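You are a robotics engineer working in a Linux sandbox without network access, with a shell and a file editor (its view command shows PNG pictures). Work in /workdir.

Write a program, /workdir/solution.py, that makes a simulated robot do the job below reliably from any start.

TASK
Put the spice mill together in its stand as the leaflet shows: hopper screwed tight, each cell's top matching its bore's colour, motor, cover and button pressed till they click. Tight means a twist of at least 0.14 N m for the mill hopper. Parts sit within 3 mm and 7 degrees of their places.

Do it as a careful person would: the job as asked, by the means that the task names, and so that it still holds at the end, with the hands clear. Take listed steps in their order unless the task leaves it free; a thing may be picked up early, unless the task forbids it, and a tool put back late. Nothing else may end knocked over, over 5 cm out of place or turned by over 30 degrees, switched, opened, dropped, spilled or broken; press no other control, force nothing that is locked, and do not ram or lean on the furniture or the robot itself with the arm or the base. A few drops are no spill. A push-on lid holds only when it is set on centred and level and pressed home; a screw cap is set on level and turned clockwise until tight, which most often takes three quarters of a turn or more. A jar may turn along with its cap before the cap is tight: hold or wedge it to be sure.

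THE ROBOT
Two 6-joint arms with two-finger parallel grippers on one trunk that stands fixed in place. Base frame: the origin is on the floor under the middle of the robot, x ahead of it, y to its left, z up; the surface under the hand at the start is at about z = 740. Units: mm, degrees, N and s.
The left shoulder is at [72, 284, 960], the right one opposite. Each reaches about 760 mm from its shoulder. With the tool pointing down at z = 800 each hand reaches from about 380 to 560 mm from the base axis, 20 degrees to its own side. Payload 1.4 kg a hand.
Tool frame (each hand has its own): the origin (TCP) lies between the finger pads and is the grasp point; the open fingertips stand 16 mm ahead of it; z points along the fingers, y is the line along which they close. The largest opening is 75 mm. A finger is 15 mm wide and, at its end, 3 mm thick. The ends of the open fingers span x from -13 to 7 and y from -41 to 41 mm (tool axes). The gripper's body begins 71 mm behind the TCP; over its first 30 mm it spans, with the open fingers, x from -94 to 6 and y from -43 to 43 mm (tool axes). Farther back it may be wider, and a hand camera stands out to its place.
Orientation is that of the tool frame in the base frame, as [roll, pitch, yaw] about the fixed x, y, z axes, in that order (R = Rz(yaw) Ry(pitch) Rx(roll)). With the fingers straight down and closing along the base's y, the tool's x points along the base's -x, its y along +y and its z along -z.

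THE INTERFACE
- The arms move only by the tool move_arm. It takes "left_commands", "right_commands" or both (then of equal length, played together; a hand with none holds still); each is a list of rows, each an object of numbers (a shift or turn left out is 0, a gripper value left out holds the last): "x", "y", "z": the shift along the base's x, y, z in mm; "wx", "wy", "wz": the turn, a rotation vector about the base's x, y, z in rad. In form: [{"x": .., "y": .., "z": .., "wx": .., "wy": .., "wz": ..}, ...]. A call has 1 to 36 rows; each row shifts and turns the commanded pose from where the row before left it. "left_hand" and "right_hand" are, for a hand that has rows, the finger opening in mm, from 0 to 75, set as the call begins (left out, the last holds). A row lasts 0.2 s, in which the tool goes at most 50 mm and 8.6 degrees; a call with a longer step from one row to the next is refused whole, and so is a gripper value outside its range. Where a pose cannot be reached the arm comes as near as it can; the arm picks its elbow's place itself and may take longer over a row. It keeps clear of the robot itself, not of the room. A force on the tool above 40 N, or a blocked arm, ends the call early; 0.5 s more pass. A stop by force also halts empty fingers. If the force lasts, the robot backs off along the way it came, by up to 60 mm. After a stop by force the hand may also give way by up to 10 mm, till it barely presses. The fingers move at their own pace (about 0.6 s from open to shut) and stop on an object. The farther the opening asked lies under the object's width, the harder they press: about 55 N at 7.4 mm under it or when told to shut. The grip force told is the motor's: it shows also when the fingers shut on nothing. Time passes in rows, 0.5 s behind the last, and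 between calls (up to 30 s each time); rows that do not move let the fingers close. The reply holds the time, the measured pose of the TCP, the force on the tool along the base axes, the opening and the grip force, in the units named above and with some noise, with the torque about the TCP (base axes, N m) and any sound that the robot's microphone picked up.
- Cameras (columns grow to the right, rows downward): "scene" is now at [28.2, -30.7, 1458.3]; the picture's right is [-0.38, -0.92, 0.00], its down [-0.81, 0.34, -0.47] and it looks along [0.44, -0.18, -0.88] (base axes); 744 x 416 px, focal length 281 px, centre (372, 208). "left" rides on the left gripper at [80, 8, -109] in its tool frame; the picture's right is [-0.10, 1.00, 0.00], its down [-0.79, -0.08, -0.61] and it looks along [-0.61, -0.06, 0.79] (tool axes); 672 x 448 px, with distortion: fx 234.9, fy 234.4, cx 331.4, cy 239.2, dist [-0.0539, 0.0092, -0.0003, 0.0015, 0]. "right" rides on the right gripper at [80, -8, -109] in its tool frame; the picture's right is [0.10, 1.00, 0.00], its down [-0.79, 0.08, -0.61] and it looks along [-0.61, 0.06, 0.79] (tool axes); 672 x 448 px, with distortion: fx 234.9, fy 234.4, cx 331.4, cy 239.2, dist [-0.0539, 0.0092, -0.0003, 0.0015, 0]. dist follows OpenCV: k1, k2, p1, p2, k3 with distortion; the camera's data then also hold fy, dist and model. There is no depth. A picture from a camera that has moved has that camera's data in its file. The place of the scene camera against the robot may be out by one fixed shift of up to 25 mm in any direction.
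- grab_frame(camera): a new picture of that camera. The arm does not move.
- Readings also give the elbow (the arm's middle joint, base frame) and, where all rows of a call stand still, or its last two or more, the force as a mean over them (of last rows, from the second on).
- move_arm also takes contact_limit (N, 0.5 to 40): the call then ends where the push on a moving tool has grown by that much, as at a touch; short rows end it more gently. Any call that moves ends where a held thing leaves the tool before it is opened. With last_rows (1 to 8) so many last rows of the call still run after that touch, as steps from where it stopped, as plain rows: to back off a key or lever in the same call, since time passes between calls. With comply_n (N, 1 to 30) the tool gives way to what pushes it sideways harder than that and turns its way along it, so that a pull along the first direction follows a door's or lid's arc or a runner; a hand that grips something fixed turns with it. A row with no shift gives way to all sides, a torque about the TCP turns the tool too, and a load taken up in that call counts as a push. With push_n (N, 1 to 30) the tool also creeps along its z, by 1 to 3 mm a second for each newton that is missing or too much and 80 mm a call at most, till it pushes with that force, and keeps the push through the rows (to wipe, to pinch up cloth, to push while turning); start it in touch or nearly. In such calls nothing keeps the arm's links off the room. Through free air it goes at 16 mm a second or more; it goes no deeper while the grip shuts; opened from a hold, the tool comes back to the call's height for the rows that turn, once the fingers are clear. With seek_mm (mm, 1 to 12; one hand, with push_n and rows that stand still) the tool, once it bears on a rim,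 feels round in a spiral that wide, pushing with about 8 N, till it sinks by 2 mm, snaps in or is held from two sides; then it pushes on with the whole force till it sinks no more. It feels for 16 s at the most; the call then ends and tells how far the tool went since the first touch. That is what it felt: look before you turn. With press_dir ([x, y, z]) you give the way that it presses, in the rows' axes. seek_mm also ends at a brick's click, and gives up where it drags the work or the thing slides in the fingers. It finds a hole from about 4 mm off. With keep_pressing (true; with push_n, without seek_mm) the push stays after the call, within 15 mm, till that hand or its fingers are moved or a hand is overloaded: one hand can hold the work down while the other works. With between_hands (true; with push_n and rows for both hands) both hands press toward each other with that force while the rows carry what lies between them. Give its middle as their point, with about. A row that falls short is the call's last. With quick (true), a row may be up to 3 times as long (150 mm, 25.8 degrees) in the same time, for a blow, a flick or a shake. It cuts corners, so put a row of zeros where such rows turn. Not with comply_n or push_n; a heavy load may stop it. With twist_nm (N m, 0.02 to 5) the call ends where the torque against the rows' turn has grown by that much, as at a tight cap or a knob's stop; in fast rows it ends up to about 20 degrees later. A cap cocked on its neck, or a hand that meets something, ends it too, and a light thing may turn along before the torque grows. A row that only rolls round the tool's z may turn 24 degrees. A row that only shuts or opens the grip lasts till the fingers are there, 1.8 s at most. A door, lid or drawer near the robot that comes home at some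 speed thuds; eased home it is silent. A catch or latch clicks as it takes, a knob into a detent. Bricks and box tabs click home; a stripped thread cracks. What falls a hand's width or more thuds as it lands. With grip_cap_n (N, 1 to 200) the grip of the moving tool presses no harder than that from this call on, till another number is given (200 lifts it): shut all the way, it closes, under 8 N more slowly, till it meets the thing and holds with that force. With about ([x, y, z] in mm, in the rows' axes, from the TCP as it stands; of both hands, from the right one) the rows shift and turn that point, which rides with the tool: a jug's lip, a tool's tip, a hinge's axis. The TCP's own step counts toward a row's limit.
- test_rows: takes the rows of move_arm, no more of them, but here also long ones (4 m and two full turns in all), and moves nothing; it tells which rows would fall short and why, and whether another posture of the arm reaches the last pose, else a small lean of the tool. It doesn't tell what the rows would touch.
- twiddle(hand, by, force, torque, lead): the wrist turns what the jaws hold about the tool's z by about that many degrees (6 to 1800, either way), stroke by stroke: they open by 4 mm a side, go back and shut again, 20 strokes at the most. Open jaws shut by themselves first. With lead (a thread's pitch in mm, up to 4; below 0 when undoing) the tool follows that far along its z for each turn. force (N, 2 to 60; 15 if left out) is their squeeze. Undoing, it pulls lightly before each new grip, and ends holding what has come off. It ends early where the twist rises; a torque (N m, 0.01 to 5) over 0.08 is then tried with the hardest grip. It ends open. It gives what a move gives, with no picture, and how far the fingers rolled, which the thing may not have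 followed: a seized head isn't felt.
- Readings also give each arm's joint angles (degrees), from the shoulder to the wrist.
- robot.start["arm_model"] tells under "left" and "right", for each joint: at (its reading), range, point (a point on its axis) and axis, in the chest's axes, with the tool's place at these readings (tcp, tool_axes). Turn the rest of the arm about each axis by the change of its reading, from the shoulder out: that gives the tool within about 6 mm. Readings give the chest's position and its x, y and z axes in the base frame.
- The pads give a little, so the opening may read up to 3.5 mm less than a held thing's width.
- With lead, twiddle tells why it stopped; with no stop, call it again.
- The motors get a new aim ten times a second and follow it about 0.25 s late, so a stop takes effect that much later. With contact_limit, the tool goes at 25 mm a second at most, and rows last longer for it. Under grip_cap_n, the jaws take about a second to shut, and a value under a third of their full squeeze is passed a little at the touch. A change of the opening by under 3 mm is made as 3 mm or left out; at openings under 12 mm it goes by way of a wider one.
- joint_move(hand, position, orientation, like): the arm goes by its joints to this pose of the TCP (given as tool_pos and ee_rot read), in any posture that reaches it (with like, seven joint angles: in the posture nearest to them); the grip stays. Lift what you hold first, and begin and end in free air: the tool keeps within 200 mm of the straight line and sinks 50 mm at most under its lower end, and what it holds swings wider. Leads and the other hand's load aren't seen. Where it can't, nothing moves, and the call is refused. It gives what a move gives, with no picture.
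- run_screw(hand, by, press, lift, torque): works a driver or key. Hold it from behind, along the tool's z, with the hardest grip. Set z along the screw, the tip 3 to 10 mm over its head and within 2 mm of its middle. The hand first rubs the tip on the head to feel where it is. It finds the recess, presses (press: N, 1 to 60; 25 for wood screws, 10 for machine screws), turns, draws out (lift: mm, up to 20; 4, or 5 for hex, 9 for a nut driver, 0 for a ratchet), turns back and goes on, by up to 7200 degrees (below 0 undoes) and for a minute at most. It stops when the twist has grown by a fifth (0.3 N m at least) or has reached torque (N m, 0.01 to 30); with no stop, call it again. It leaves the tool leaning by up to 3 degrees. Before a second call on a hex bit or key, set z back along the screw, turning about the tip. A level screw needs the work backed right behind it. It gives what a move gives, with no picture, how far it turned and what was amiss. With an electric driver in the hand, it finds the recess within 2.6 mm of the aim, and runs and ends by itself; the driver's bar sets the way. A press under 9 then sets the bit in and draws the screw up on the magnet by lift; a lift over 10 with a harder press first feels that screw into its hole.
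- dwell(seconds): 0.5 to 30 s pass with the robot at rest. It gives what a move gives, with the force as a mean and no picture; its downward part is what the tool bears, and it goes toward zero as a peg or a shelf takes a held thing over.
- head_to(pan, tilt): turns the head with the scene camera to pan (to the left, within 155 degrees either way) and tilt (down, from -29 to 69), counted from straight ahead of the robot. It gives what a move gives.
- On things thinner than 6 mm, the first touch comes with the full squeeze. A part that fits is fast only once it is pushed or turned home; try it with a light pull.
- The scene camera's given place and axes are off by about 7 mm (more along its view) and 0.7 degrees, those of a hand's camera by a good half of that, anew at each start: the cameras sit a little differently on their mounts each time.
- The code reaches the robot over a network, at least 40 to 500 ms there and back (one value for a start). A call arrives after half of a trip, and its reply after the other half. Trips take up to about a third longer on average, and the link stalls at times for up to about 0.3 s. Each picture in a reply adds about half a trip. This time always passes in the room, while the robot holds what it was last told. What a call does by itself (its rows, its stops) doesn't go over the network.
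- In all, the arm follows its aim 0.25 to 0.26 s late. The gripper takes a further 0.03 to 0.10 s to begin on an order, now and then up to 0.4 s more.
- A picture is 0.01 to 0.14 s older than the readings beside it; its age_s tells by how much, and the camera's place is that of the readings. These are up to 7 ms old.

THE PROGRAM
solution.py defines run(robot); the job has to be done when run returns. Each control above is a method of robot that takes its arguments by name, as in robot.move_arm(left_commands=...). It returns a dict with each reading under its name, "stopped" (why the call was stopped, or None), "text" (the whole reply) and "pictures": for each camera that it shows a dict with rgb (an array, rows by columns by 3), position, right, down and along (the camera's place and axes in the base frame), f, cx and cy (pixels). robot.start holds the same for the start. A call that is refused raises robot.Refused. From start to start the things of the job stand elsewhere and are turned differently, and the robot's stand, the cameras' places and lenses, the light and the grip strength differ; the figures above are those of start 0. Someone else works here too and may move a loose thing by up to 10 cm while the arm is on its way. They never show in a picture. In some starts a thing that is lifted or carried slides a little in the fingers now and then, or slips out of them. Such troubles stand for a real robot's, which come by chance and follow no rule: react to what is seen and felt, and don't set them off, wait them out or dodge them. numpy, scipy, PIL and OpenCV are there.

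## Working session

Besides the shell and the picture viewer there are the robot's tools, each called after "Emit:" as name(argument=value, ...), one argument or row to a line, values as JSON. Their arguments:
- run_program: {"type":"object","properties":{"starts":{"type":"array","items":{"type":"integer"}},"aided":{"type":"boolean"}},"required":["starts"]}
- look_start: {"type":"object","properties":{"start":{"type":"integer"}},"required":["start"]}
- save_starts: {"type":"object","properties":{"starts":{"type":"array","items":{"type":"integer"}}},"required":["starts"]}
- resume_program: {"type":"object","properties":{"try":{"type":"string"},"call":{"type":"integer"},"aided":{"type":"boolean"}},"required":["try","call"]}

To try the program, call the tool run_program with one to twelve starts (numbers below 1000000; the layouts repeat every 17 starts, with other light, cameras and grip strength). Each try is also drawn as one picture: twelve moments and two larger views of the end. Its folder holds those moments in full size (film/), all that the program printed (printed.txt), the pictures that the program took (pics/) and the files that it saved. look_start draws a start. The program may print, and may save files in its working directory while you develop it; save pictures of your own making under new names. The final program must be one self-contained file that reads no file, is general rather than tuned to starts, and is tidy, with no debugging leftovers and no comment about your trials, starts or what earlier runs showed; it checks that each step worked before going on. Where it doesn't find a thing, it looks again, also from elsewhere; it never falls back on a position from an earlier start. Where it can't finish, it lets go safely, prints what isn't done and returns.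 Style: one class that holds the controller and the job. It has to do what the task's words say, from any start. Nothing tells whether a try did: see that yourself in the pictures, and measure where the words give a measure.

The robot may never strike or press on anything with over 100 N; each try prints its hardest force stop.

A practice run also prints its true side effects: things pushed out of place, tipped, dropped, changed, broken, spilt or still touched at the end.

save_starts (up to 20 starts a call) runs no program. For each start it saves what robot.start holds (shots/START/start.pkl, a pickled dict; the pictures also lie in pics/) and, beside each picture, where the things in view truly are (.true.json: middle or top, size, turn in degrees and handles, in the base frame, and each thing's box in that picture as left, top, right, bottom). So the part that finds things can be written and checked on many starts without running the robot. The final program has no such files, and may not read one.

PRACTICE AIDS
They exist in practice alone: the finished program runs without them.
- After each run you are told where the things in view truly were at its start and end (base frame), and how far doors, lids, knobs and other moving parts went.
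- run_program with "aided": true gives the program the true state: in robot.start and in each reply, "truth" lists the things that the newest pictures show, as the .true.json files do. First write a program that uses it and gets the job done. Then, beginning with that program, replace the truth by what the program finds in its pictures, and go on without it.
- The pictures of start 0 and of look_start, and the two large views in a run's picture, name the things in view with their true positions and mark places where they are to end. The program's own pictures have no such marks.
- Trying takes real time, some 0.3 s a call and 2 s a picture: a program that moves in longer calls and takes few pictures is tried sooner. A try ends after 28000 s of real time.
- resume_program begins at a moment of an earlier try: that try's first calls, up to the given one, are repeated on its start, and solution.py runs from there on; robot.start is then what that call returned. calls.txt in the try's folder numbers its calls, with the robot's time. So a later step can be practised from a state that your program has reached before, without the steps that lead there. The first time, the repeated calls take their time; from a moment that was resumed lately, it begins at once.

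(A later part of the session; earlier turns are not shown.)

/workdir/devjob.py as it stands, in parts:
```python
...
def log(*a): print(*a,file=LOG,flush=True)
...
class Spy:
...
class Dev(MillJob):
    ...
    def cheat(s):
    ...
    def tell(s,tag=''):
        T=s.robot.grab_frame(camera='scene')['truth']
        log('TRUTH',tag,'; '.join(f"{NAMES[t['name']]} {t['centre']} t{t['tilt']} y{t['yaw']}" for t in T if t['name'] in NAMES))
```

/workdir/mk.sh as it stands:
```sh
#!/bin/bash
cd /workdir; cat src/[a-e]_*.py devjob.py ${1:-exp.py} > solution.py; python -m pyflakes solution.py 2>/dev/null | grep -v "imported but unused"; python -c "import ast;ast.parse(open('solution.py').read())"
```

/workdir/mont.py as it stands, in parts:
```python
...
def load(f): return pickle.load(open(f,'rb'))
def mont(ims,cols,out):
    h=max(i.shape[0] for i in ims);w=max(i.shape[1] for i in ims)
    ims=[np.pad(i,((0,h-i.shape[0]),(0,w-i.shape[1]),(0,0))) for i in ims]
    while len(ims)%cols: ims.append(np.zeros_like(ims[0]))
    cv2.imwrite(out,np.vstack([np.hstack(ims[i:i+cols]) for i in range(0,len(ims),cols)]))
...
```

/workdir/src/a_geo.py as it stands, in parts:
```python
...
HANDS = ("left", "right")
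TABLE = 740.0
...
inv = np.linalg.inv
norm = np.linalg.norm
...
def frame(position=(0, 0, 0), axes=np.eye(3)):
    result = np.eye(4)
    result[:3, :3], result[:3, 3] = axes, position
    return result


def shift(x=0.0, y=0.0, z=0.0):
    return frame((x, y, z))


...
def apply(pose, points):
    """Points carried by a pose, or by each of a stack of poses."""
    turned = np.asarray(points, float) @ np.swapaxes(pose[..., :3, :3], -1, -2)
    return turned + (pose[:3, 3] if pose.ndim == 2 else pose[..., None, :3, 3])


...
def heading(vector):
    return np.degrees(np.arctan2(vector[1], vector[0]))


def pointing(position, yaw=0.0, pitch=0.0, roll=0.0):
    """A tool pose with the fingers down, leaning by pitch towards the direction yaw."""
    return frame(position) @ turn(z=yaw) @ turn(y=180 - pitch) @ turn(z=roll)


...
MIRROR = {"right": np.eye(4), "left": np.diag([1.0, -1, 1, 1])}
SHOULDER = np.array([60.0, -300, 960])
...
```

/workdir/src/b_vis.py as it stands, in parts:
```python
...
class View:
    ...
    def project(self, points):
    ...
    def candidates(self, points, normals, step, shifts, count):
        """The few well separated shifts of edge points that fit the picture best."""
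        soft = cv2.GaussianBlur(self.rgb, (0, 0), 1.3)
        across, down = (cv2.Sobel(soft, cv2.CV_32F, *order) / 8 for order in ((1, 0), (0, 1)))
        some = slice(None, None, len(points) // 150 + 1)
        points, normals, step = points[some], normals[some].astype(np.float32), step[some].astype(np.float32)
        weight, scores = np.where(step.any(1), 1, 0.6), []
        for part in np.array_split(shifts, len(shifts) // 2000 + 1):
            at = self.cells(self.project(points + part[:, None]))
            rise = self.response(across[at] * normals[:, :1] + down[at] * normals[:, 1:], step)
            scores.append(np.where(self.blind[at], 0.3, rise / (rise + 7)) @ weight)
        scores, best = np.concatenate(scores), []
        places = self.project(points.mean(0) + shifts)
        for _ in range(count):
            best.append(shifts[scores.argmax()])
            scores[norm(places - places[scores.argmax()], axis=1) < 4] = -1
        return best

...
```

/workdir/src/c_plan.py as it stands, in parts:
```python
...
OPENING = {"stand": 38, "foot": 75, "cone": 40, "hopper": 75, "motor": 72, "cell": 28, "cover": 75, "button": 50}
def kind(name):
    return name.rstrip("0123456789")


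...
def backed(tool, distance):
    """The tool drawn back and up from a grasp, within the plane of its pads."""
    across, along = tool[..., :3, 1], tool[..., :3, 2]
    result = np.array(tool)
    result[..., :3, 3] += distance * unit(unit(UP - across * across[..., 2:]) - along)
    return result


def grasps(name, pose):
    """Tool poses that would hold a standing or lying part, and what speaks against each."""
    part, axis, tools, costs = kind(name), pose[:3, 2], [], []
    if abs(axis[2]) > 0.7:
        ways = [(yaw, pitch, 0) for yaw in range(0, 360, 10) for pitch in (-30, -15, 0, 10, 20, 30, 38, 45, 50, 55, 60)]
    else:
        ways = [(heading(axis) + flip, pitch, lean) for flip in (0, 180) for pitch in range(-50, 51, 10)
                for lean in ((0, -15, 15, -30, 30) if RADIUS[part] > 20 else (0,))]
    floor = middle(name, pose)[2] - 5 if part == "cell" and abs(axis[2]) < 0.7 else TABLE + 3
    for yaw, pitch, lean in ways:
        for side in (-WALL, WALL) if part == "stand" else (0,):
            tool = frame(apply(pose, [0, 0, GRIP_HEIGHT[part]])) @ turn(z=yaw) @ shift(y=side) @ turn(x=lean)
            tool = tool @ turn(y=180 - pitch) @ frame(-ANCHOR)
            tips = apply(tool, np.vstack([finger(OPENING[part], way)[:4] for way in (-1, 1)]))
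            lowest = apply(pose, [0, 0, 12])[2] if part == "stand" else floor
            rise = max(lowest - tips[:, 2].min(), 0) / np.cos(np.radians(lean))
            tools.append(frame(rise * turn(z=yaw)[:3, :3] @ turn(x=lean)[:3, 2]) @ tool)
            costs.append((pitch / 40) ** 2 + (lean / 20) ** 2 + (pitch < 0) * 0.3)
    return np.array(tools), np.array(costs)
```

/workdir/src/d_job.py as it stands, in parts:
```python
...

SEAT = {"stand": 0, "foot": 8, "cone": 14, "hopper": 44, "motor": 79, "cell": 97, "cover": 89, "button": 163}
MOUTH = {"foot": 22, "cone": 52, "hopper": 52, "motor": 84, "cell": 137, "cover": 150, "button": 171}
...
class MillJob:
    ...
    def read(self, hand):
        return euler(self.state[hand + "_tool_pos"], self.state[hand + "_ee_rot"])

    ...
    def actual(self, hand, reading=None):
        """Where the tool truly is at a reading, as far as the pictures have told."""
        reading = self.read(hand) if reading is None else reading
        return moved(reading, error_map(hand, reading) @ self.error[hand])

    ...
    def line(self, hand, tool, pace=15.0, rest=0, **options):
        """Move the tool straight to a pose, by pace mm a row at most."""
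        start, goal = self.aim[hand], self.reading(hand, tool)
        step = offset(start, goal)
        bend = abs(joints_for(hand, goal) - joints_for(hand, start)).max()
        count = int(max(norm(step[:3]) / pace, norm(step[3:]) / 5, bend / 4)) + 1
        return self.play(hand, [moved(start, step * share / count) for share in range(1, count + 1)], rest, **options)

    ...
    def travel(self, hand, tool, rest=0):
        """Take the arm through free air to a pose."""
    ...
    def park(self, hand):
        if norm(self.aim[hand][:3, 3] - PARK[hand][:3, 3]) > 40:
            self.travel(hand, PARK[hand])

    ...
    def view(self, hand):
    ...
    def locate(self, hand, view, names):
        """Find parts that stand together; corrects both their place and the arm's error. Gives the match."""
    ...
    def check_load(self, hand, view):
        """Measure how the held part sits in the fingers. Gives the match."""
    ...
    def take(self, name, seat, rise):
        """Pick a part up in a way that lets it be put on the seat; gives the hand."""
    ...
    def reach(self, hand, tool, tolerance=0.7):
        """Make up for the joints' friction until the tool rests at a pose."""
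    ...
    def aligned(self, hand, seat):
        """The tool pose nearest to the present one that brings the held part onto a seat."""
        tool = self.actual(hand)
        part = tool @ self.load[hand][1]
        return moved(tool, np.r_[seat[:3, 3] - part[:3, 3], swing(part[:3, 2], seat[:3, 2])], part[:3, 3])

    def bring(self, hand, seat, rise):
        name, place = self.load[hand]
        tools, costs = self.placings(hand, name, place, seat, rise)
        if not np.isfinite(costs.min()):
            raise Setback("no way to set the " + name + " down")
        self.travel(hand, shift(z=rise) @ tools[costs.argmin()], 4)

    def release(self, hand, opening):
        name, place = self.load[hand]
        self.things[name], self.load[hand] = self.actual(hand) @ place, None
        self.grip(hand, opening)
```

```bash
cd /workdir && cat > sh.py <<'E'
import sys,glob,cv2
from mont import mont
d=sorted(glob.glob('runs/'+sys.argv[1]+'*'))[-1]; a=sys.argv[2:]
fs=[]
for x in a:
    if '-' in x: lo,hi=map(int,x.split('-')); fs+=[f'{d}/v{i:03d}.jpg' for i in range(lo,hi+1)]
    else: fs.append(f'{d}/v{int(x):03d}.jpg')
ims=[i for i in (cv2.imread(f) for f in fs if glob.glob(f))]
if len(ims)>6: ims=[cv2.resize(i,None,fx=.66,fy=.66,interpolation=cv2.INTER_AREA) for i in ims]
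mont(ims,min(len(ims),3 if len(ims)<=6 else 4),'tmp/a.png')
E
grep -v "^#" runs/009_start10/log.txt | cut -c1-200; grep contact_limit runs/009_start10/log.txt | cut -c1-330; python sh.py 009 4 5 6 7 8 9 10 11 12 13 14 15 16 17 18 19 20 21 22 23 24 25
```

```text
   locate ['stand'] m 0.56 moved [ 1.5 -2.   0. ] axis [-0.  -0.  57.3] truth [470.0, 41.0, 751.0] tilt 0 yaw 109.0 est-truth [ 1.5 -2.   0. ] err [-0.3  0.6  1.  -0.7  0.2  0.1]
   locate ['stand'] m 0.53 moved [-0.4 -0.7  0.1] axis [-0.  -0.1 57.3] truth [470.0, 41.0, 751.0] tilt 0 yaw 109.0 est-truth [ 1.1 -2.7  0.1] err [ 0.4  2.   0.5 -0.9  0.2  0.1]
   load stand m 0.58 change [-4.   0.8 -1.1  2.3 -0.5 -0.4] axis [ 1.2  1.8 57.3] truth [466.0, 44.0, 815.0] tilt 3 yaw 112.0 est-truth [ 1.9 -3.   1.9]
   locate ['stand'] m 0.63 moved [-1.6  1.4  0. ] axis [-0.   0.1 57.3] truth [328.0, 34.0, 751.0] tilt 0 yaw 103.0 est-truth [ 0.4 -2.6  0. ] err [ 0.3  1.8 -0.5 -0.6  0.5 -0. ]
   locate ['foot'] m 0.52 moved [ 2.1 -1.5 -0. ] axis [ 0.2 -0.  57.3] truth [566.0, 154.0, 762.0] tilt 0 yaw -81.0 est-truth [ 2.1 -1.5 -0. ] err [ 0.7  2.1  0.7 -0.8 -0.4 -0.4]
   locate ['foot'] m 0.50 moved [ 0.1 -0.3  0. ] axis [ 0.1 -0.1 57.3] truth [566.0, 154.0, 762.0] tilt 0 yaw -81.0 est-truth [ 2.2 -1.8  0. ] err [ 0.7  2.5  0.6 -0.9 -0.4 -0.2]
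   load foot m 0.54 change [-1.  -0.1  1.6 -0.2 -0.9  0.1] axis [-0.4  0.1 57.3] truth [556.0, 156.0, 824.0] tilt 0 yaw -81.0 est-truth [ 3.9 -2.6 -0.3]
   load foot m 0.48 change [ 0.3  0.1 -0.5 -0.2  0.1  0.1] axis [ 0.2  0.  57.3] truth [326.0, 33.0, 802.0] tilt 1 yaw -110.0 est-truth [ 1.3 -2.   0.6]
   locate ['stand'] m 0.59 moved [-0.1  0.5  0. ] axis [-0.1  0.2 57.3] truth [328.0, 34.0, 751.0] tilt 0 yaw 103.0 est-truth [ 0.3 -2.1  0.1] err [-0.2  1.7 -1.1 -0.3  0.2 -0.2]
   rel [-0.8 -1.4 31.3]
   load foot m 0.52 change [-0. -0.  0. -0. -0.  0.] axis [-0.1  0.4 57.3] truth [327.0, 35.0, 790.0] tilt 0 yaw -110.0 est-truth [ 1.4 -3.5 -1.8]
   locate ['stand'] m 0.62 moved [-0.2 -0.2 -0. ] axis [-0.1  0.2 57.3] truth [328.0, 34.0, 751.0] tilt 0 yaw 103.0 est-truth [ 0.1 -2.3  0. ] err [-0.   1.8 -0.9 -0.3  0.2 -0.2]
   rel [ 0.4 -0.2 18.3]
   load foot m 0.51 change [ 0.   0.  -0.   0.   0.1 -0. ] axis [ 0.   0.4 57.3] truth [327.0, 34.0, 790.0] tilt 0 yaw -110.0 est-truth [ 2.1 -2.6 -0.6]
   locate ['stand'] m 0.61 moved [ 0.1  0.3 -0. ] axis [-0.   0.2 57.3] truth [328.0, 34.0, 751.0] tilt 0 yaw 103.0 est-truth [ 0.2 -2.1 -0. ] err [-0.1  1.7 -0.8 -0.3  0.2 -0.2]
   rel [ 0.9 -0.8 19.6]
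   rel [ 1.   0.1 -0.9]
TRUTH  stand [328.0, 34.0, 751.0] t0 y103.0; foot [327.0, 35.0, 770.0] t1 y-110.0; cone [678.0, 6.0, 773.0] t0 y-16.0; cell [446.0, -65.0, 755.0] t90 y-85.0; cell [449.0, -98.0, 755.0] t90 y-85.0; cel
   locate ['foot'] m 0.57 moved [-0.7  0.4  0.1] axis [ 0.   0.2 57.3] truth [327.0, 35.0, 770.0] tilt 0 yaw -110.0 est-truth [ 0.5 -2.6  0. ] err [-0.   1.7 -1.2 -0.4  0.1 -0.2]
TRUTH foot stand [328.0, 34.0, 751.0] t0 y103.0; foot [327.0, 35.0, 770.0] t0 y-110.0; cone [678.0, 6.0, 773.0] t0 y-16.0; cell [446.0, -65.0, 755.0] t90 y-85.0; cell [449.0, -98.0, 755.0] t90 y-85.0;
   locate ['cone'] m 0.62 moved [ 5.6 -4.8  0. ] axis [-0.   0.  57.3] truth [678.0, 6.0, 773.0] tilt 0 yaw -16.0 est-truth [ 5.6 -4.8  0. ] err [ 0.5  2.7 -2.4  0.  -0.2 -0.7]
   locate ['cone'] m 0.54 moved [-0.8  0.7  0. ] axis [ 0.   0.2 57.3] truth [678.0, 6.0, 773.0] tilt 0 yaw -16.0 est-truth [ 4.8 -4.1  0. ] err [ 1.1  1.9 -2.4  0.3 -0.4 -1. ]
   load cone m 0.52 change [ 1.2 -0.2  3.6  0.1 -0.4 -0.1] axis [ 0.   0.4 57.3] truth [655.0, 18.0, 826.0] tilt 0 yaw -16.0 est-truth [ 5.6 -3.7  0.1]
   load cone m 0.49 change [ 1.4  0.4 -1.4 -0.2  3.7  0.4] axis [ 2.5 -3.  57.2] truth [324.0, 36.0, 847.0] tilt 1 yaw -31.0 est-truth [ 1.9 -3.  -2.9]
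   locate ['foot', 'stand'] m 0.59 moved [ 0.3 -0.4 -0. ] axis [ 0.1  0.2 57.3] truth [327.0, 35.0, 770.0] tilt 0 yaw -110.0 est-truth [ 0.8 -3.   0. ] err [-0.1  2.1 -2.2  0.4 -0.9 -1.1]
   rel [-3.2  3.3 58.1]
   load cone m 0.59 change [-0.9 -0.1  0.7  0.1 -3.1 -0.2] axis [-2.   2.5 57.2] truth [325.0, 34.0, 831.0] tilt 3 yaw -31.0 est-truth [ 3.4 -3.2 -0.4]
   locate ['foot', 'stand'] m 0.59 moved [ 0.1  0.  -0. ] axis [ 0.1  0.3 57.3] truth [327.0, 35.0, 770.0] tilt 0 yaw -110.0 est-truth [ 0.9 -3.  -0. ] err [-0.2  2.  -2.1  0.6 -0.9 -1.2]
   rel [ 1.5 -2.7 43.8]
   load cone m 0.60 change [-0.2 -0.1  0.4 -0.1  0.8  0.2] axis [ 0.7 -0.6 57.3] truth [325.0, 35.0, 831.0] tilt 0 yaw -31.0 est-truth [ 3.7 -2.8 -0.7]
   locate ['foot', 'stand'] m 0.61 moved [ 0.6  0.5 -0. ] axis [ 0.1  0.3 57.3] truth [327.0, 35.0, 770.0] tilt 0 yaw -110.0 est-truth [ 1.5 -2.5 -0. ] err [-0.5  1.8 -2.   0.5 -0.9 -1.2]
   rel [-0.6 -0.3 43.4]
   rel [ 2.  -2.   5.2]
TRUTH  stand [328.0, 34.0, 751.0] t0 y103.0; foot [327.0, 35.0, 770.0] t0 y-110.0; cone [327.0, 35.0, 793.0] t1 y-31.0; cell [446.0, -65.0, 755.0] t90 y-85.0; cell [449.0, -98.0, 755.0] t90 y-85.0; ce
   locate ['cone'] m 0.49 moved [ 1.5 -2.   0.2] axis [ 0.1  0.2 57.3] truth [327.0, 35.0, 793.0] tilt 0 yaw -31.0 est-truth [ 3.1 -4.4 -5.8] err [-1.3  2.6 -3.5  0.6 -0.8 -1.2]
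TRUTH cone stand [328.0, 34.0, 751.0] t0 y103.0; foot [327.0, 35.0, 770.0] t0 y-110.0; cone [327.0, 35.0, 793.0] t0 y-31.0; cell [446.0, -65.0, 755.0] t90 y-85.0; cell [449.0, -98.0, 755.0] t90 y-85.0
   locate ['hopper'] m 0.39 moved [1.1 5.  0.2] axis [-0.   0.1 57.3] truth [569.0, -117.0, 760.0] tilt 0 yaw 89.0 est-truth [1.1 5.  0.2] err [-2.7 -3.7 16.6  1.9 -3.4 -1. ]
   locate ['hopper'] m 0.30 moved [0. 0. 0.] axis [-0.   0.1 57.3] truth [569.0, -117.0, 760.0] tilt 0 yaw 89.0 est-truth [1.1 5.  0.2] err [ 1.3 -4.4 16.1  1.1 -3.2 -1.2]
Traceback (most recent call last):
  File "solution.py", line 888, in run
    try: script(s)
         ~~~~~~^^^
  File "solution.py", line 911, in script
    hand,seat=insert(s,name,on,top)
              ~~~~~~^^^^^^^^^^^^^^^
  File "solution.py", line 892, in insert
    hand=s.take(name,seat,rise); s.bring(hand,seat,rise)
  File "solution.py", line 782, in take
    raise Setback("the " + name + " is not where it was")
<run_path>.Setback: the hopper is not where it was

#10 t21.5  {'left_commands': 6, 'contact_limit': 12} [487.6 68.7 770.3] [179.3 9.7 149.6] F[-0.1 -0.37 0.19] T[-0.01 0.0 0.01] g38.0/0.0
#19 t35.9  {'left_commands': 8, 'contact_limit': 10} [348.7 60.3 770.1] [176.1 8.7 140.1] F[-2.2 1.2 1.7] T[0.0 -0.18 -0.01] g22.4/50.9 stopped in row 8 (left hand): the force on the tool changed by as much as was asked; the commanded pose now lies on the row's line, as far along as the tool got
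#29 t51.9  {'left_commands': 6, 'contact_limit': 12} [565.1 149.1 777.5] [179.9 19.9 169.8] F[-0.3 -0.06 0.53] T[0.0 0.0 -0.01] g74.5/0.1
#51 t83.0  {'left_commands': 14, 'contact_limit': 10} [327.2 32.3 785.5] [-179.7 20.2 141.2] F[-0.4 0.7 0.8] T[0.03 0.01 0.01] g49.4/51.2 stopped in row 14 (left hand): the force on the tool changed by as much as was asked; the commanded pose now lies on the row's line, as far along as the tool got
#63 t98.4  {'left_commands': 6, 'contact_limit': 12} [677.7 2.1 799.2] [-179.2 55.4 151.4] F[-2.7 1.29 0.75] T[0.01 -0.03 -0.01] g39.9/0.0
#84 t131.5  {'left_commands': 26, 'contact_limit': 10} [324.7 34.9 822.3] [-177.5 56.3 138.7] F[0.5 0.2 -1.5] T[-0.02 -0.03 0.0] g10.6/51.2 stopped in row 24 (left hand): the force on the tool changed by as much as was asked; the commanded pose now lies on the row's line, as far along as the tool got
```

View /workdir/tmp/a.png

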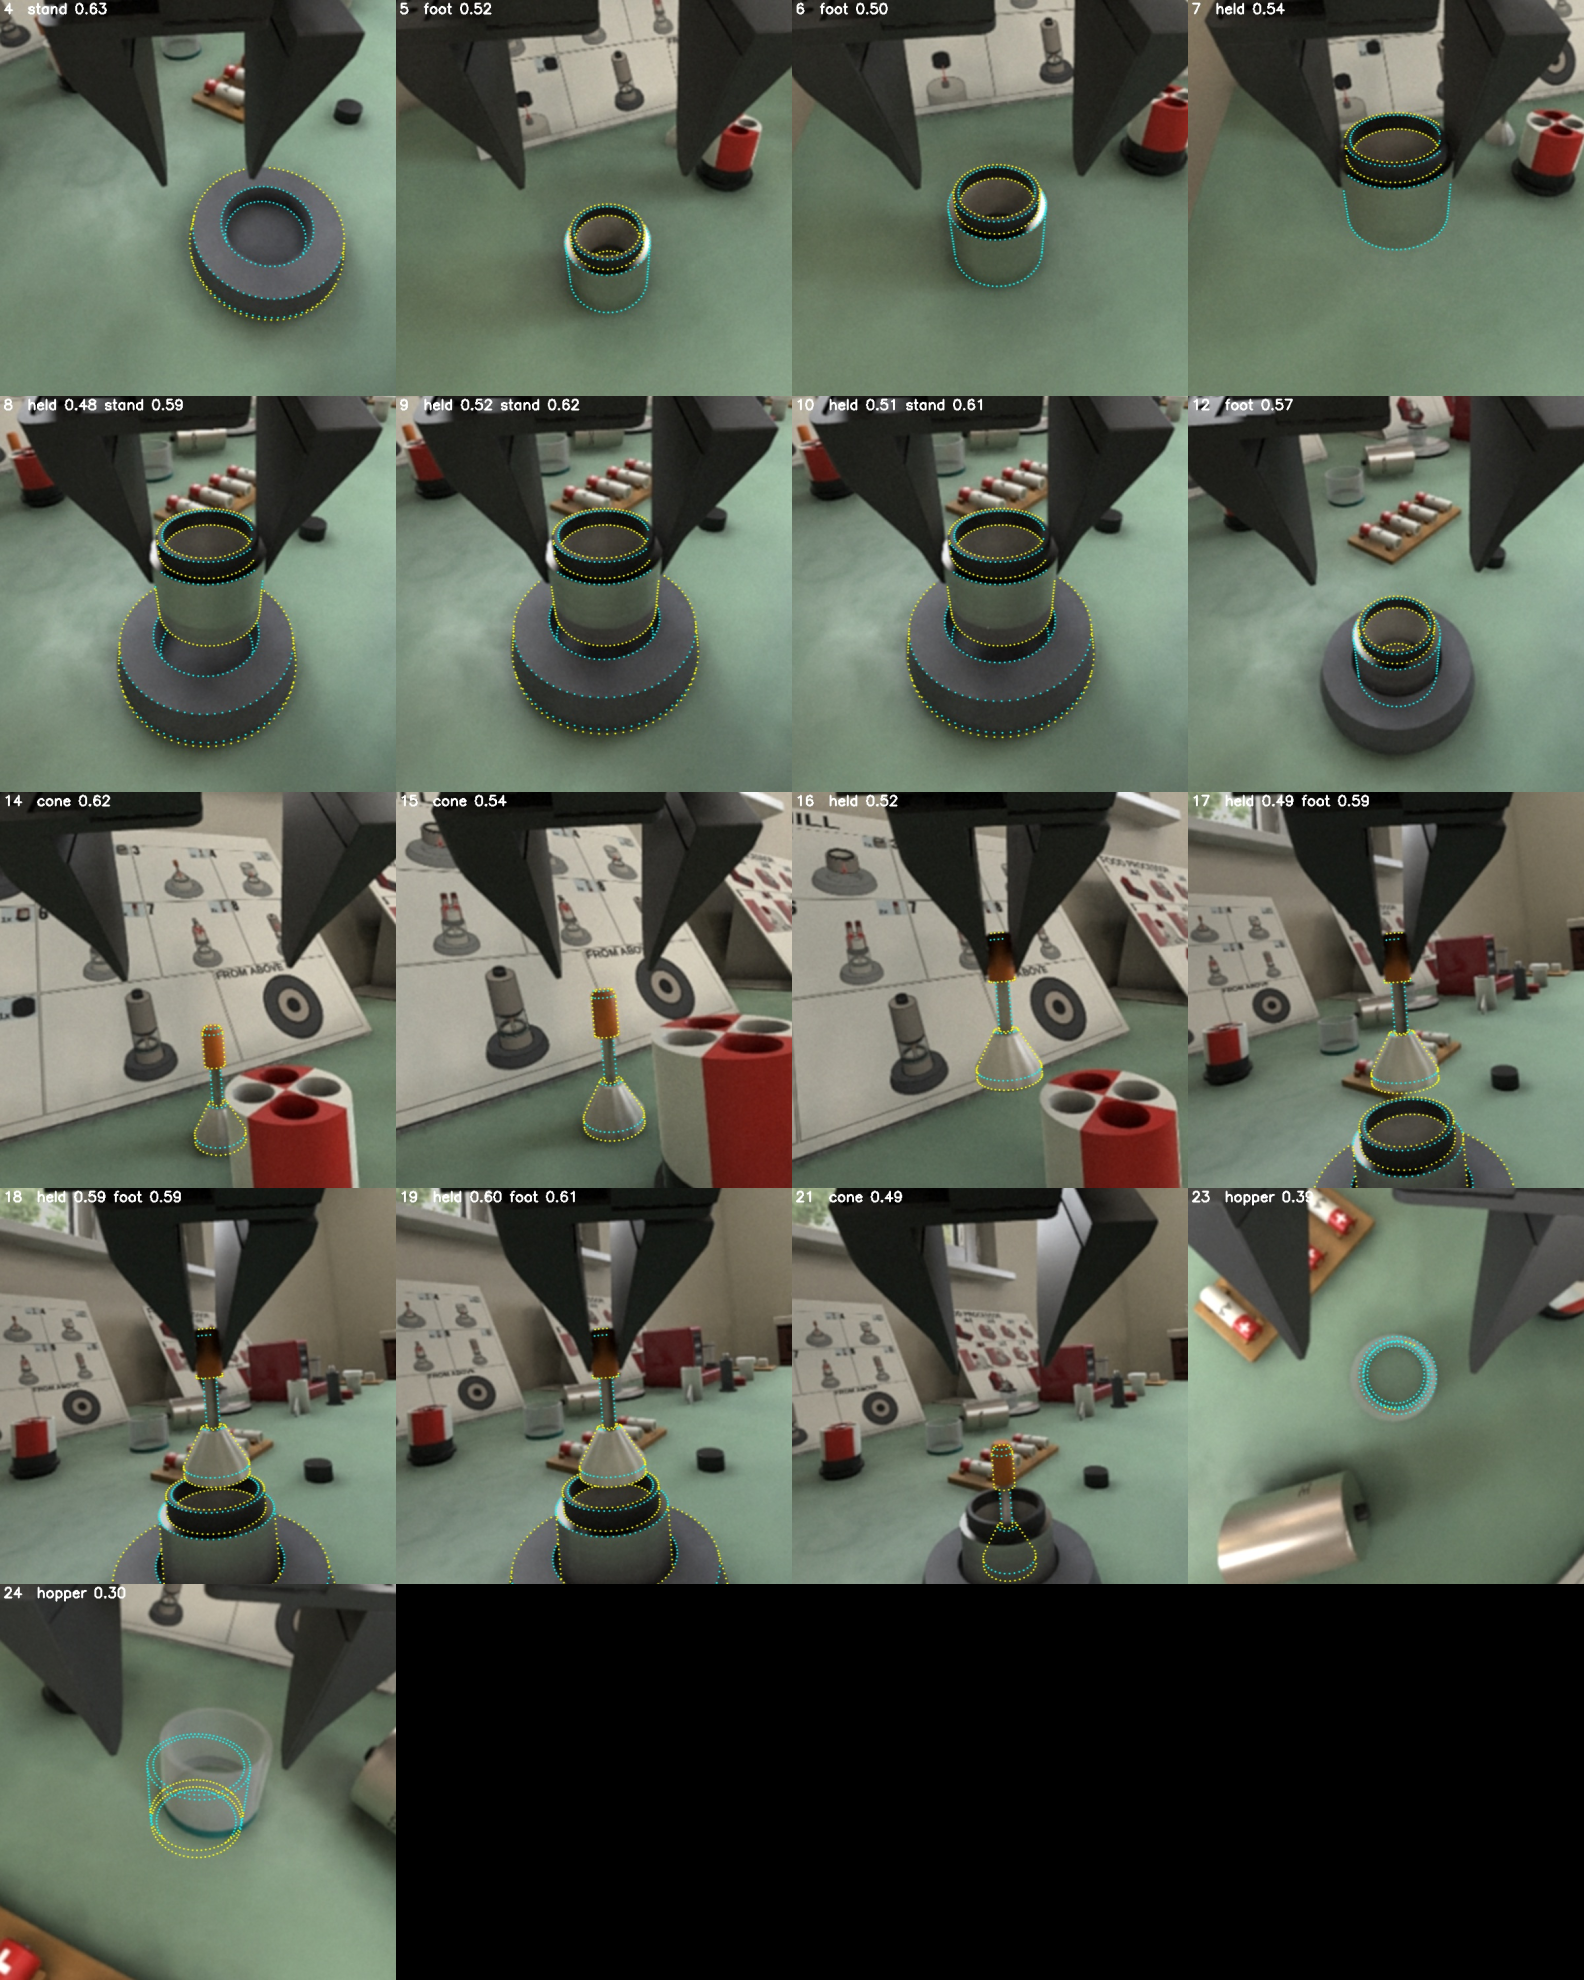

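```bash
cd /workdir && python - <<'E'
import re
s=open('src/b_vis.py').read()
s=s.replace('''        places = self.project(points.mean(0) + shifts)
''','''        spots = points.mean(0) + shifts
        size = np.ptp(self.project(points), axis=0).max() / 2
        places = np.c_[self.project(spots), 2 * size * np.log(norm(spots - self.eye, axis=1))]
''').replace("tries=4","tries=6")
open('src/b_vis.py','w').write(s)
s=open('src/c_plan.py').read()
s=s.replace("(-30, -15, 0, 10, 20","(0, 10, 20")
open('src/c_plan.py','w').write(s)
s=open('src/d_job.py').read()
s=s.replace('"cone": 14','"cone": 20')
open('src/d_job.py','w').write(s)
E
cat >> devjob.py <<'E'
    def save(s,tag):
        pickle.dump({k:v for k,v in s.__dict__.items() if k!='robot'},open(f'state_{tag}.pkl','wb')); log('SAVED',tag,'call',s.robot.n); print('saved',tag,s.robot.n,end='; ')
def resumed(robot,f):
    s=Dev.__new__(Dev); s.__dict__.update(pickle.load(open('/workdir/runs/'+f,'rb'))); s.robot=Spy(robot); return s
E
cat > lib.py <<'E'
def run(robot):
    s=resumed(robot,RESUME) if RESUME else Dev(Spy(robot))
    try: script(s)
    except Exception: log(traceback.format_exc()); print(traceback.format_exc()[-300:])
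def insert(s,name,on,top,limit=10,miss=(0,0)):
    base=frame(np.r_[s.things['stand'][:2,3],TABLE]); seat=base@shift(z=SEAT[name]); rise=top+22-SEAT[name]
    hand=s.take(name,seat,rise); s.bring(hand,seat,rise)
    for k in range(3):
        v=s.view(hand); s.check_load(hand,v); s.locate(hand,v,on)
        seat=shift(*miss)@s.things[on[0]]@shift(z=SEAT[name]-SEAT[on[0]])
        log('   rel',(inv(seat)@s.actual(hand)@s.load[hand][1])[:3,3])
        if k<2:
            t=s.aligned(hand,seat@shift(z=MOUTH[name]+5-SEAT[name]))
            if k==0: s.line(hand,s.aligned(hand,seat@shift(z=top+10-SEAT[name])))
            s.line(hand,t,rest=3); s.reach(hand,t)
    s.save(name+'_over')
    s.line(hand,s.aligned(hand,seat@shift(z=-6)),2,contact_limit=limit)
    log('   rel',(inv(seat)@s.actual(hand)@s.load[hand][1])[:3,3]); s.tell()
    return hand,seat
def let_go(s,hand,seat):
    name=s.load[hand][0]
    s.release(hand,OPENING[kind(name)]); s.line(hand,backed(s.actual(hand),70),rest=4); s.locate(hand,s.view(hand),[name]); s.tell(name); s.save(name)
def begin(s,spot=(330,30)):
    for h in HANDS: s.park(h)
    s.cheat()
    for h in HANDS:
        p=s.things['stand'][:3,3]; b=heading(p-apply(MIRROR[h],SHOULDER))
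        s.travel(h,backed(pointing(p+[0,0,20],b,35),110),4); s.locate(h,s.view(h),['stand']); s.park(h)
    seat=frame((*spot,TABLE))
    hand=s.take('stand',seat,60); s.bring(hand,seat,60)
    s.line(hand,s.aligned(hand,seat@shift(z=12))); s.line(hand,s.aligned(hand,seat@shift(z=-10)),3,contact_limit=10)
    s.release(hand,38); s.line(hand,backed(s.actual(hand),70),rest=4); s.things['stand']=seat; s.unsure['stand']=np.array([8,8,.5,.3,.3,5]); s.locate(hand,s.view(hand),['stand'])
    for name,on,top in(('foot',['stand'],22),('cone',['foot','stand'],52)):
        let_go(s,*insert(s,name,on,top))
E
sed -i 's/devjob.py \$/devjob.py lib.py $/' mk.sh
cat > exp.py <<'E'
RESUME=None
def script(s):
    begin(s)
    let_go(s,*insert(s,'hopper',['foot','stand','cone'],86))
E
./mk.sh
```

```text
(no output)
```

Emit:
run_program(
  starts=[10],
  aided=true,
)

```text
start 10: the program ran to its end; ended at 193 s after 116 calls; force stops 0; side effects: none; picture: runs/010_start10/film.png
truly, at the start (base frame, mm): mill stand middle [470.0, 41.0, 751.0], turned 109.0 degrees; mill foot middle [566.0, 154.0, 762.0], turned -81.0 degrees; grinding cone middle [678.0, 6.0, 773.0], turned -16.0 degrees; battery cell middle [446.0, -65.0, 755.0], turned -85.0 degrees; battery cell middle [449.0, -98.0, 755.0], turned -85.0 degrees; battery cell middle [452.0, -132.0, 755.0], turned -85.0 degrees; battery cell middle [454.0, -166.0, 755.0], turned -85.0 degrees; mill hopper middle [569.0, -117.0, 760.0], turned 89.0 degrees; motor unit middle [608.0, 11.0, 769.0], turned 109.0 degrees; mill cover middle [595.0, -222.0, 765.0], turned -119.0 degrees; mill button middle [344.0, -121.0, 747.0], turned 76.0 degrees; drive spindle middle [450.0, -483.0, 777.0],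 turned -90.0 degrees; food pusher middle [450.0, -619.0, 767.0], turned -90.0 degrees; paddle knob middle [450.0, -550.0, 748.0], turned 180.0 degrees; whipping paddle middle [480.0, -385.0, 769.0], turned -75.0 degrees; processor base middle [575.0, -571.0, 807.0], turned -90.0 degrees
truly, at the end (base frame, mm): mill stand middle [329.0, 33.0, 751.0], turned 100.0 degrees; mill foot middle [568.0, 151.0, 762.0], turned -86.0 degrees; grinding cone middle [326.0, 33.0, 781.0], turned -28.0 degrees; battery cell middle [446.0, -65.0, 755.0], turned -85.0 degrees; battery cell middle [449.0, -98.0, 755.0], turned -85.0 degrees; battery cell middle [452.0, -132.0, 755.0], turned -85.0 degrees; battery cell middle [454.0, -166.0, 755.0], turned -85.0 degrees; mill hopper middle [329.0, 33.0, 768.0], turned 91.0 degrees; motor unit middle [608.0, 11.0, 769.0], turned 109.0 degrees; mill cover middle [595.0, -222.0, 765.0], turned -119.0 degrees; mill button middle [344.0, -121.0, 747.0], turned 76.0 degrees; cell rest middle [450.0, -115.0, 747.0], turned -85.0 degrees; drive spindle middle [450.0, -483.0, 777.0], turned -90.0 degrees; food pusher middle [450.0, -619.0, 767.0], turned -90.0 degrees; paddle knob middle [450.0, -550.0, 748.0], turned 180.0 degrees
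saved foot_over 51; saved foot 57; saved cone_over 81; saved cone 87; saved hopper_over 110; saved hopper 116;
```

```bash
cd /workdir; d=$(ls -d runs/* | tail -1); sed -n '/SAVED cone call/,$p' $d/log.txt | sed 's/; cell.*; hopper/; hopper/; s/; motor.*//' | cut -c1-260; python sh.py 010 25-33
```

```text
SAVED cone call 87
#88 t151.5  {'left_commands': 1, 'left_hand': 75.0} [300.4 52.9 870.4] [-180.0 56.7 137.4] F[0.02 0.19 -0.72] T[0.0 -0.06 0.01] g74.5/0.0
#89 t156.2  {'left_commands': 20} [542.9 -100.9 835.0] [-179.3 45.5 142.2] F[-1.74 1.21 -0.05] T[-0.03 -0.07 -0.02] g74.5/0.0
#90 grab left pic 25
   locate ['hopper'] m 0.56 moved [-0.4  0.2  0.1] axis [-0.1  0.1 57.3] truth [569.0, -117.0, 760.0] tilt 0 yaw 89.0 est-truth [-0.4  0.2  0.1] err [ 1.8  3.3 -5.1  1.1  0.3 -1.4]
#91 t159.0  {'left_commands': 7, 'left_hand': 75} [551.9 -106.5 806.1] [-179.0 45.6 142.4] F[-2.03 1.56 0.17] T[0.02 0.02 0.01] g74.5/0.1
#92 grab left pic 26
   locate ['hopper'] m 0.58 moved [ 0.4 -0.1  0. ] axis [-0.1  0.1 57.3] truth [569.0, -117.0, 760.0] tilt 0 yaw 89.0 est-truth [0.  0.1 0.1] err [ 1.2  3.6 -5.3  1.1  0.3 -1.5]
#93 t160.6  {'left_commands': 2} [557.0 -110.2 792.7] [-179.0 45.6 142.4] F[-2.0 2.1 0.8] T[0.02 0.0 0.04] g74.5/0.1
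#94 t162.5  {'left_commands': 6, 'contact_limit': 12} [564.5 -117.1 775.1] [-179.0 46.1 142.4] F[-2.13 1.51 0.43] T[-0.02 -0.02 0.02] g74.5/0.0
#95 t163.8  {'left_commands': 3} [563.6 -117.0 773.4] [-179.0 45.9 142.4] F[0.7 -0.53 -0.31] T[0.05 0.01 0.01] g74.5/0.0
#96 t165.1  {'left_commands': 3} [563.9 -116.6 773.5] [-179.0 45.9 142.2] F[0.26 -0.31 0.22] T[0.0 0.02 0.02] g74.5/0.0
#97 t166.4  {'left_commands': 3} [563.9 -116.6 773.4] [-179.0 45.9 142.2] F[0.08 -0.16 -0.21] T[0.03 0.0 0.0] g74.5/0.1
#98 t168.1  {'left_commands': 1, 'left_hand': 0.0} [562.8 -117.1 773.0] [-178.9 45.8 142.3] F[-0.24 0.37 0.06] T[0.01 -0.01 0.0] g49.8/51.2
#99 t169.2  {'left_commands': 2} [563.3 -116.2 785.0] [-178.9 45.6 142.3] F[0.1 0.3 -1.2] T[0.01 -0.03 0.0] g49.8/51.2
#100 t171.3  {'left_commands': 7} [548.7 -103.8 838.1] [-178.9 45.9 142.3] F[1.83 -1.54 -0.82] T[-0.01 0.01 -0.01] g49.8/51.2
#101 grab left pic 27
   load hopper m 0.55 change [-1.  -0.2  0.1  0.4  0.4 -0.4] axis [ 0.5  0.3 57.3] truth [555.0, -104.0, 826.0] tilt 0 yaw 90.0 est-truth [ 0.6 -0.5 -0. ]
#102 t176.2  {'left_commands': 18} [320.4 31.5 878.4] [-179.7 45.8 142.5] F[0.77 -0.81 -0.48] T[0.03 0.01 -0.02] g49.4/48.8
#103 grab left pic 28
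   load hopper m 0.57 change [-0.6 -0.   0.7 -0.3 -0.1  0.3] axis [ 0.  -0.6 57.3] truth [327.0, 29.0, 869.0] tilt 1 yaw 93.0 est-truth [ 0.8  1.  -2. ]
   locate ['foot', 'stand', 'cone'] m 0.32 moved [0. 0. 0.] axis [ 0.   0.2 57.3] truth [568.0, 151.0, 762.0] tilt 0 yaw -86.0 est-truth [-239.5 -119.8    3.2] err [ 1.   3.1 -4.5  1.2  0.4 -1.5]
   rel [ 1.4 -0.2 67.8]
#104 t178.1  {'left_commands': 2} [320.4 33.2 863.5] [-179.2 45.8 142.9] F[-0.5 -0.4 0.4] T[0.02 -0.01 0.0] g49.4/49.5
#105 t180.0  {'left_commands': 6} [320.0 33.0 822.8] [-179.2 46.0 143.0] F[-0.15 0.26 0.29] T[0.01 0.05 0.01] g49.4/48.9
#106 t181.3  {'left_commands': 3} [320.9 33.0 823.4] [-179.2 46.2 143.1] F[-0.74 0.24 -0.16] T[0.02 -0.01 -0.01] g49.4/49.2
#107 grab left pic 29
   load hopper m 0.58 change [-0.1 -0.   0.3 -0.1  0.2  0.1] axis [-0.1 -0.3 57.3] truth [327.0, 30.0, 815.0] tilt 0 yaw 93.0 est-truth [ 1.4  1.4 -3. ]
   locate ['foot', 'stand', 'cone'] m 0.31 moved [0. 0. 0.] axis [ 0.   0.2 57.3] truth [568.0, 151.0, 762.0] tilt 0 yaw -86.0 est-truth [-239.5 -119.8    3.2] err [ 0.9  3.3 -4.5  1.2  0.3 -1.5]
   rel [-0.2 -0.1 12.7]
#108 t183.7  {'left_commands': 4} [321.1 33.2 822.9] [-179.0 46.1 143.2] F[-0.34 0.03 0.29] T[0.01 0.0 0.01] g49.4/49.2
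#109 t185.0  {'left_commands': 3} [320.7 32.7 823.1] [-179.0 46.1 143.2] F[-0.24 -0.31 -0.48] T[0.01 0.02 0.0] g49.4/49.7
#110 grab left pic 30
   load hopper m 0.59 change [ 0.  -0.  -0.1  0.1  0.  -0.1] axis [ 0.2 -0.2 57.3] truth [327.0, 30.0, 814.0] tilt 0 yaw 93.0 est-truth [ 1.1  1.1 -2.3]
   locate ['foot', 'stand', 'cone'] m 0.32 moved [0. 0. 0.] axis [ 0.   0.2 57.3] truth [568.0, 151.0, 762.0] tilt 0 yaw -86.0 est-truth [-239.5 -119.8    3.2] err [ 0.9  3.3 -4.5  1.2  0.3 -1.5]
   rel [ 0.2 -0.4 12.5]
SAVED hopper_over call 110
#111 t188.6  {'left_commands': 10, 'contact_limit': 10} [321.0 32.7 803.3] [-179.0 46.1 143.3] F[-1.1 -0.1 0.9] T[0.01 0.01 -0.05] g49.4/49.2
   rel [-0.  -0.2 -7.4]
#112 grab scene pic 31
TRUTH  stand [329.0, 33.0, 751.0] t0 y100.0; foot [568.0, 151.0, 762.0] t0 y-86.0; cone [326.0, 33.0, 781.0] t0 y-28.0; hopper [328.0, 31.0, 794.0] t0 y93.0
#113 t190.0  {'left_commands': 1, 'left_hand': 75.0} [321.1 32.6 803.3] [-178.9 46.5 143.3] F[-0.08 0.02 0.77] T[-0.03 -0.01 0.0] g74.9/0.0
#114 t192.5  {'left_commands': 9} [301.1 49.6 865.3] [-178.6 46.8 143.3] F[0.36 -0.01 -0.57] T[-0.01 -0.01 -0.01] g74.9/0.0
#115 grab left pic 32
   locate ['hopper'] m 0.32 moved [0. 0. 0.] axis [ 0.2 -0.2 57.3] truth [329.0, 33.0, 768.0] tilt 0 yaw 91.0 est-truth [-0.7 -1.8 23.9] err [ 0.9  3.2 -4.3  1.2  0.3 -1.5]
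#116 grab scene pic 33
TRUTH hopper stand [329.0, 33.0, 751.0] t0 y100.0; foot [568.0, 151.0, 762.0] t0 y-86.0; cone [326.0, 33.0, 781.0] t0 y-28.0; hopper [329.0, 33.0, 768.0] t0 y91.0
SAVED hopper call 116
```

View /workdir/tmp/a.png

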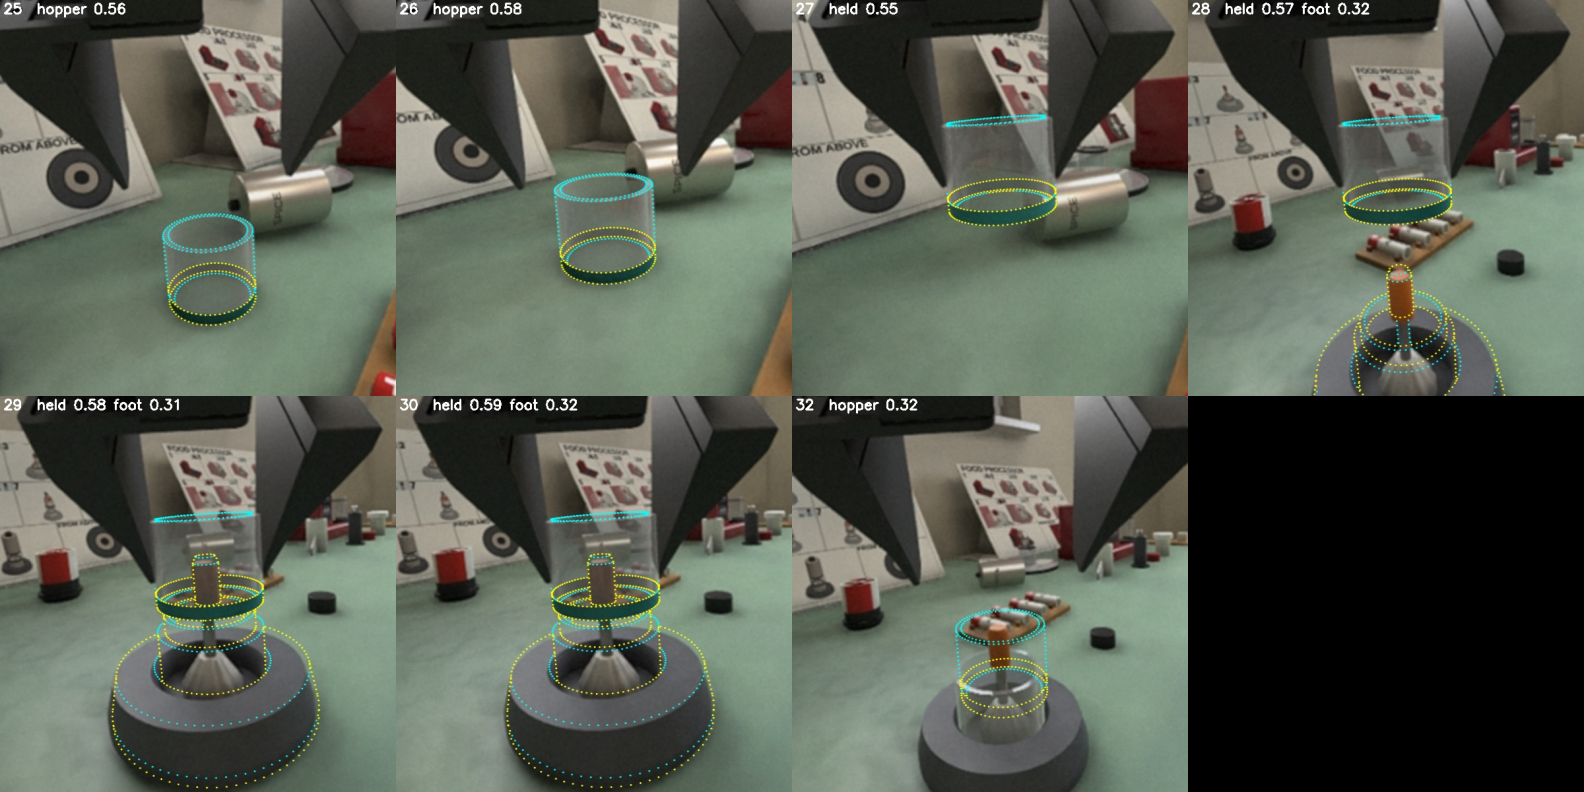

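```bash
cd /workdir && d=$(ls -d runs/* | tail -1); sed -n '/^#3[0-9] /,/^#4[4-9]/p' $d/log.txt | head -24 | cut -c1-290; python sh.py 010 7-10
```

```text
#30 grab left pic 7
   locate ['foot'] m 0.53 moved [ 2.3 -0.7 -0. ] axis [ 0.2 -0.1 57.3] truth [566.0, 154.0, 762.0] tilt 0 yaw -81.0 est-truth [ 2.3 -0.7 -0. ] err [ 0.8  3.   0.9 -0.6 -0.5 -1.6]
#31 t70.9  {'left_commands': 7, 'left_hand': 75} [557.0 152.5 810.8] [179.7 19.5 161.3] F[-1.92 0.64 0.04] T[0.02 0.0 -0.01] g74.9/0.1
#32 grab left pic 8
   locate ['foot'] m 0.52 moved [-0.2 -0.3  0. ] axis [ 0.2 -0.1 57.3] truth [566.0, 154.0, 762.0] tilt 0 yaw -81.0 est-truth [ 2.1 -1.   0. ] err [ 1.3  3.4  0.6 -0.8 -0.6 -1.6]
#33 t72.4  {'left_commands': 1} [560.1 150.5 797.0] [179.7 19.6 161.3] F[-2.2 0.9 0.7] T[-0.01 0.01 -0.01] g74.9/0.1
#34 t74.3  {'left_commands': 6, 'contact_limit': 12} [563.2 149.1 778.1] [179.7 19.7 161.2] F[-0.01 0.38 0.53] T[0.02 0.02 0.0] g74.9/0.0
#35 t75.6  {'left_commands': 3} [565.1 150.4 775.6] [179.7 19.4 161.5] F[-1.93 0.63 0.06] T[0.0 -0.03 0.0] g74.9/0.0
#36 t76.9  {'left_commands': 3} [564.9 150.5 775.9] [179.7 19.2 161.5] F[-1.4 0.44 0.3] T[0.0 -0.02 0.0] g74.9/0.0
#37 t78.3  {'left_commands': 3} [563.8 150.6 775.3] [179.7 19.0 161.5] F[0.06 -0.05 0.0] T[0.0 -0.02 0.0] g74.9/0.1
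#38 t79.9  {'left_commands': 1, 'left_hand': 0.0} [563.6 150.3 775.1] [179.6 19.1 161.4] F[-0.15 0.04 0.84] T[0.02 0.0 0.02] g50.2/50.8
#39 t81.2  {'left_commands': 3} [564.2 149.8 788.7] [179.9 19.1 161.4] F[0.9 -1.0 0.2] T[0.0 0.01 0.03] g50.5/0.2
#40 t82.6  {'left_commands': 7} [557.4 152.1 836.3] [179.8 19.7 161.3] F[3.1 -0.2 0.1] T[0.0 -0.03 0.0] g0.0/38.9 stopped in row 4 (left hand): the held thing left the tool; the commanded pose is now the measured one
#41 grab left pic 9
   load foot m 0.11 change [0. 0. 0. 0. 0. 0.] axis [-0.3  0.3 57.3] truth [568.0, 151.0, 762.0] tilt 0 yaw -86.0 est-truth [-6.3  3.7 61.2]
#42 t86.5  {'left_commands': 13} [325.6 31.1 818.1] [-179.9 19.1 132.5] F[0.91 -0.74 -0.63] T[0.01 0.01 0.0] g0.0/38.7
#43 grab left pic 10
   load foot m 0.05 change [0. 0. 0. 0. 0. 0.] axis [ 0.3 -0.1 57.3] truth [568.0, 151.0, 762.0] tilt 0 yaw -86.0 est-truth [-239.6 -118.5   42.3]
   locate ['stand'] m 0.59 moved [-0.2  0.1  0. ] axis [-0.1  0.1 57.3] truth [329.0, 33.0, 751.0] tilt 0 yaw 100.0 est-truth [ 0.1 -1.6  0.1] err [ 0.6  3.4 -1.1 -0.4  0.1 -1.5]
   rel [-0.9  1.2 33.2]
#44 t88.2  {'left_commands': 1} [326.0 31.4 809.9] [-179.9 20.2 132.6] F[-0.7 0.4 1.4] T[-0.01 -0.01 0.02] g0.0/38.5
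```

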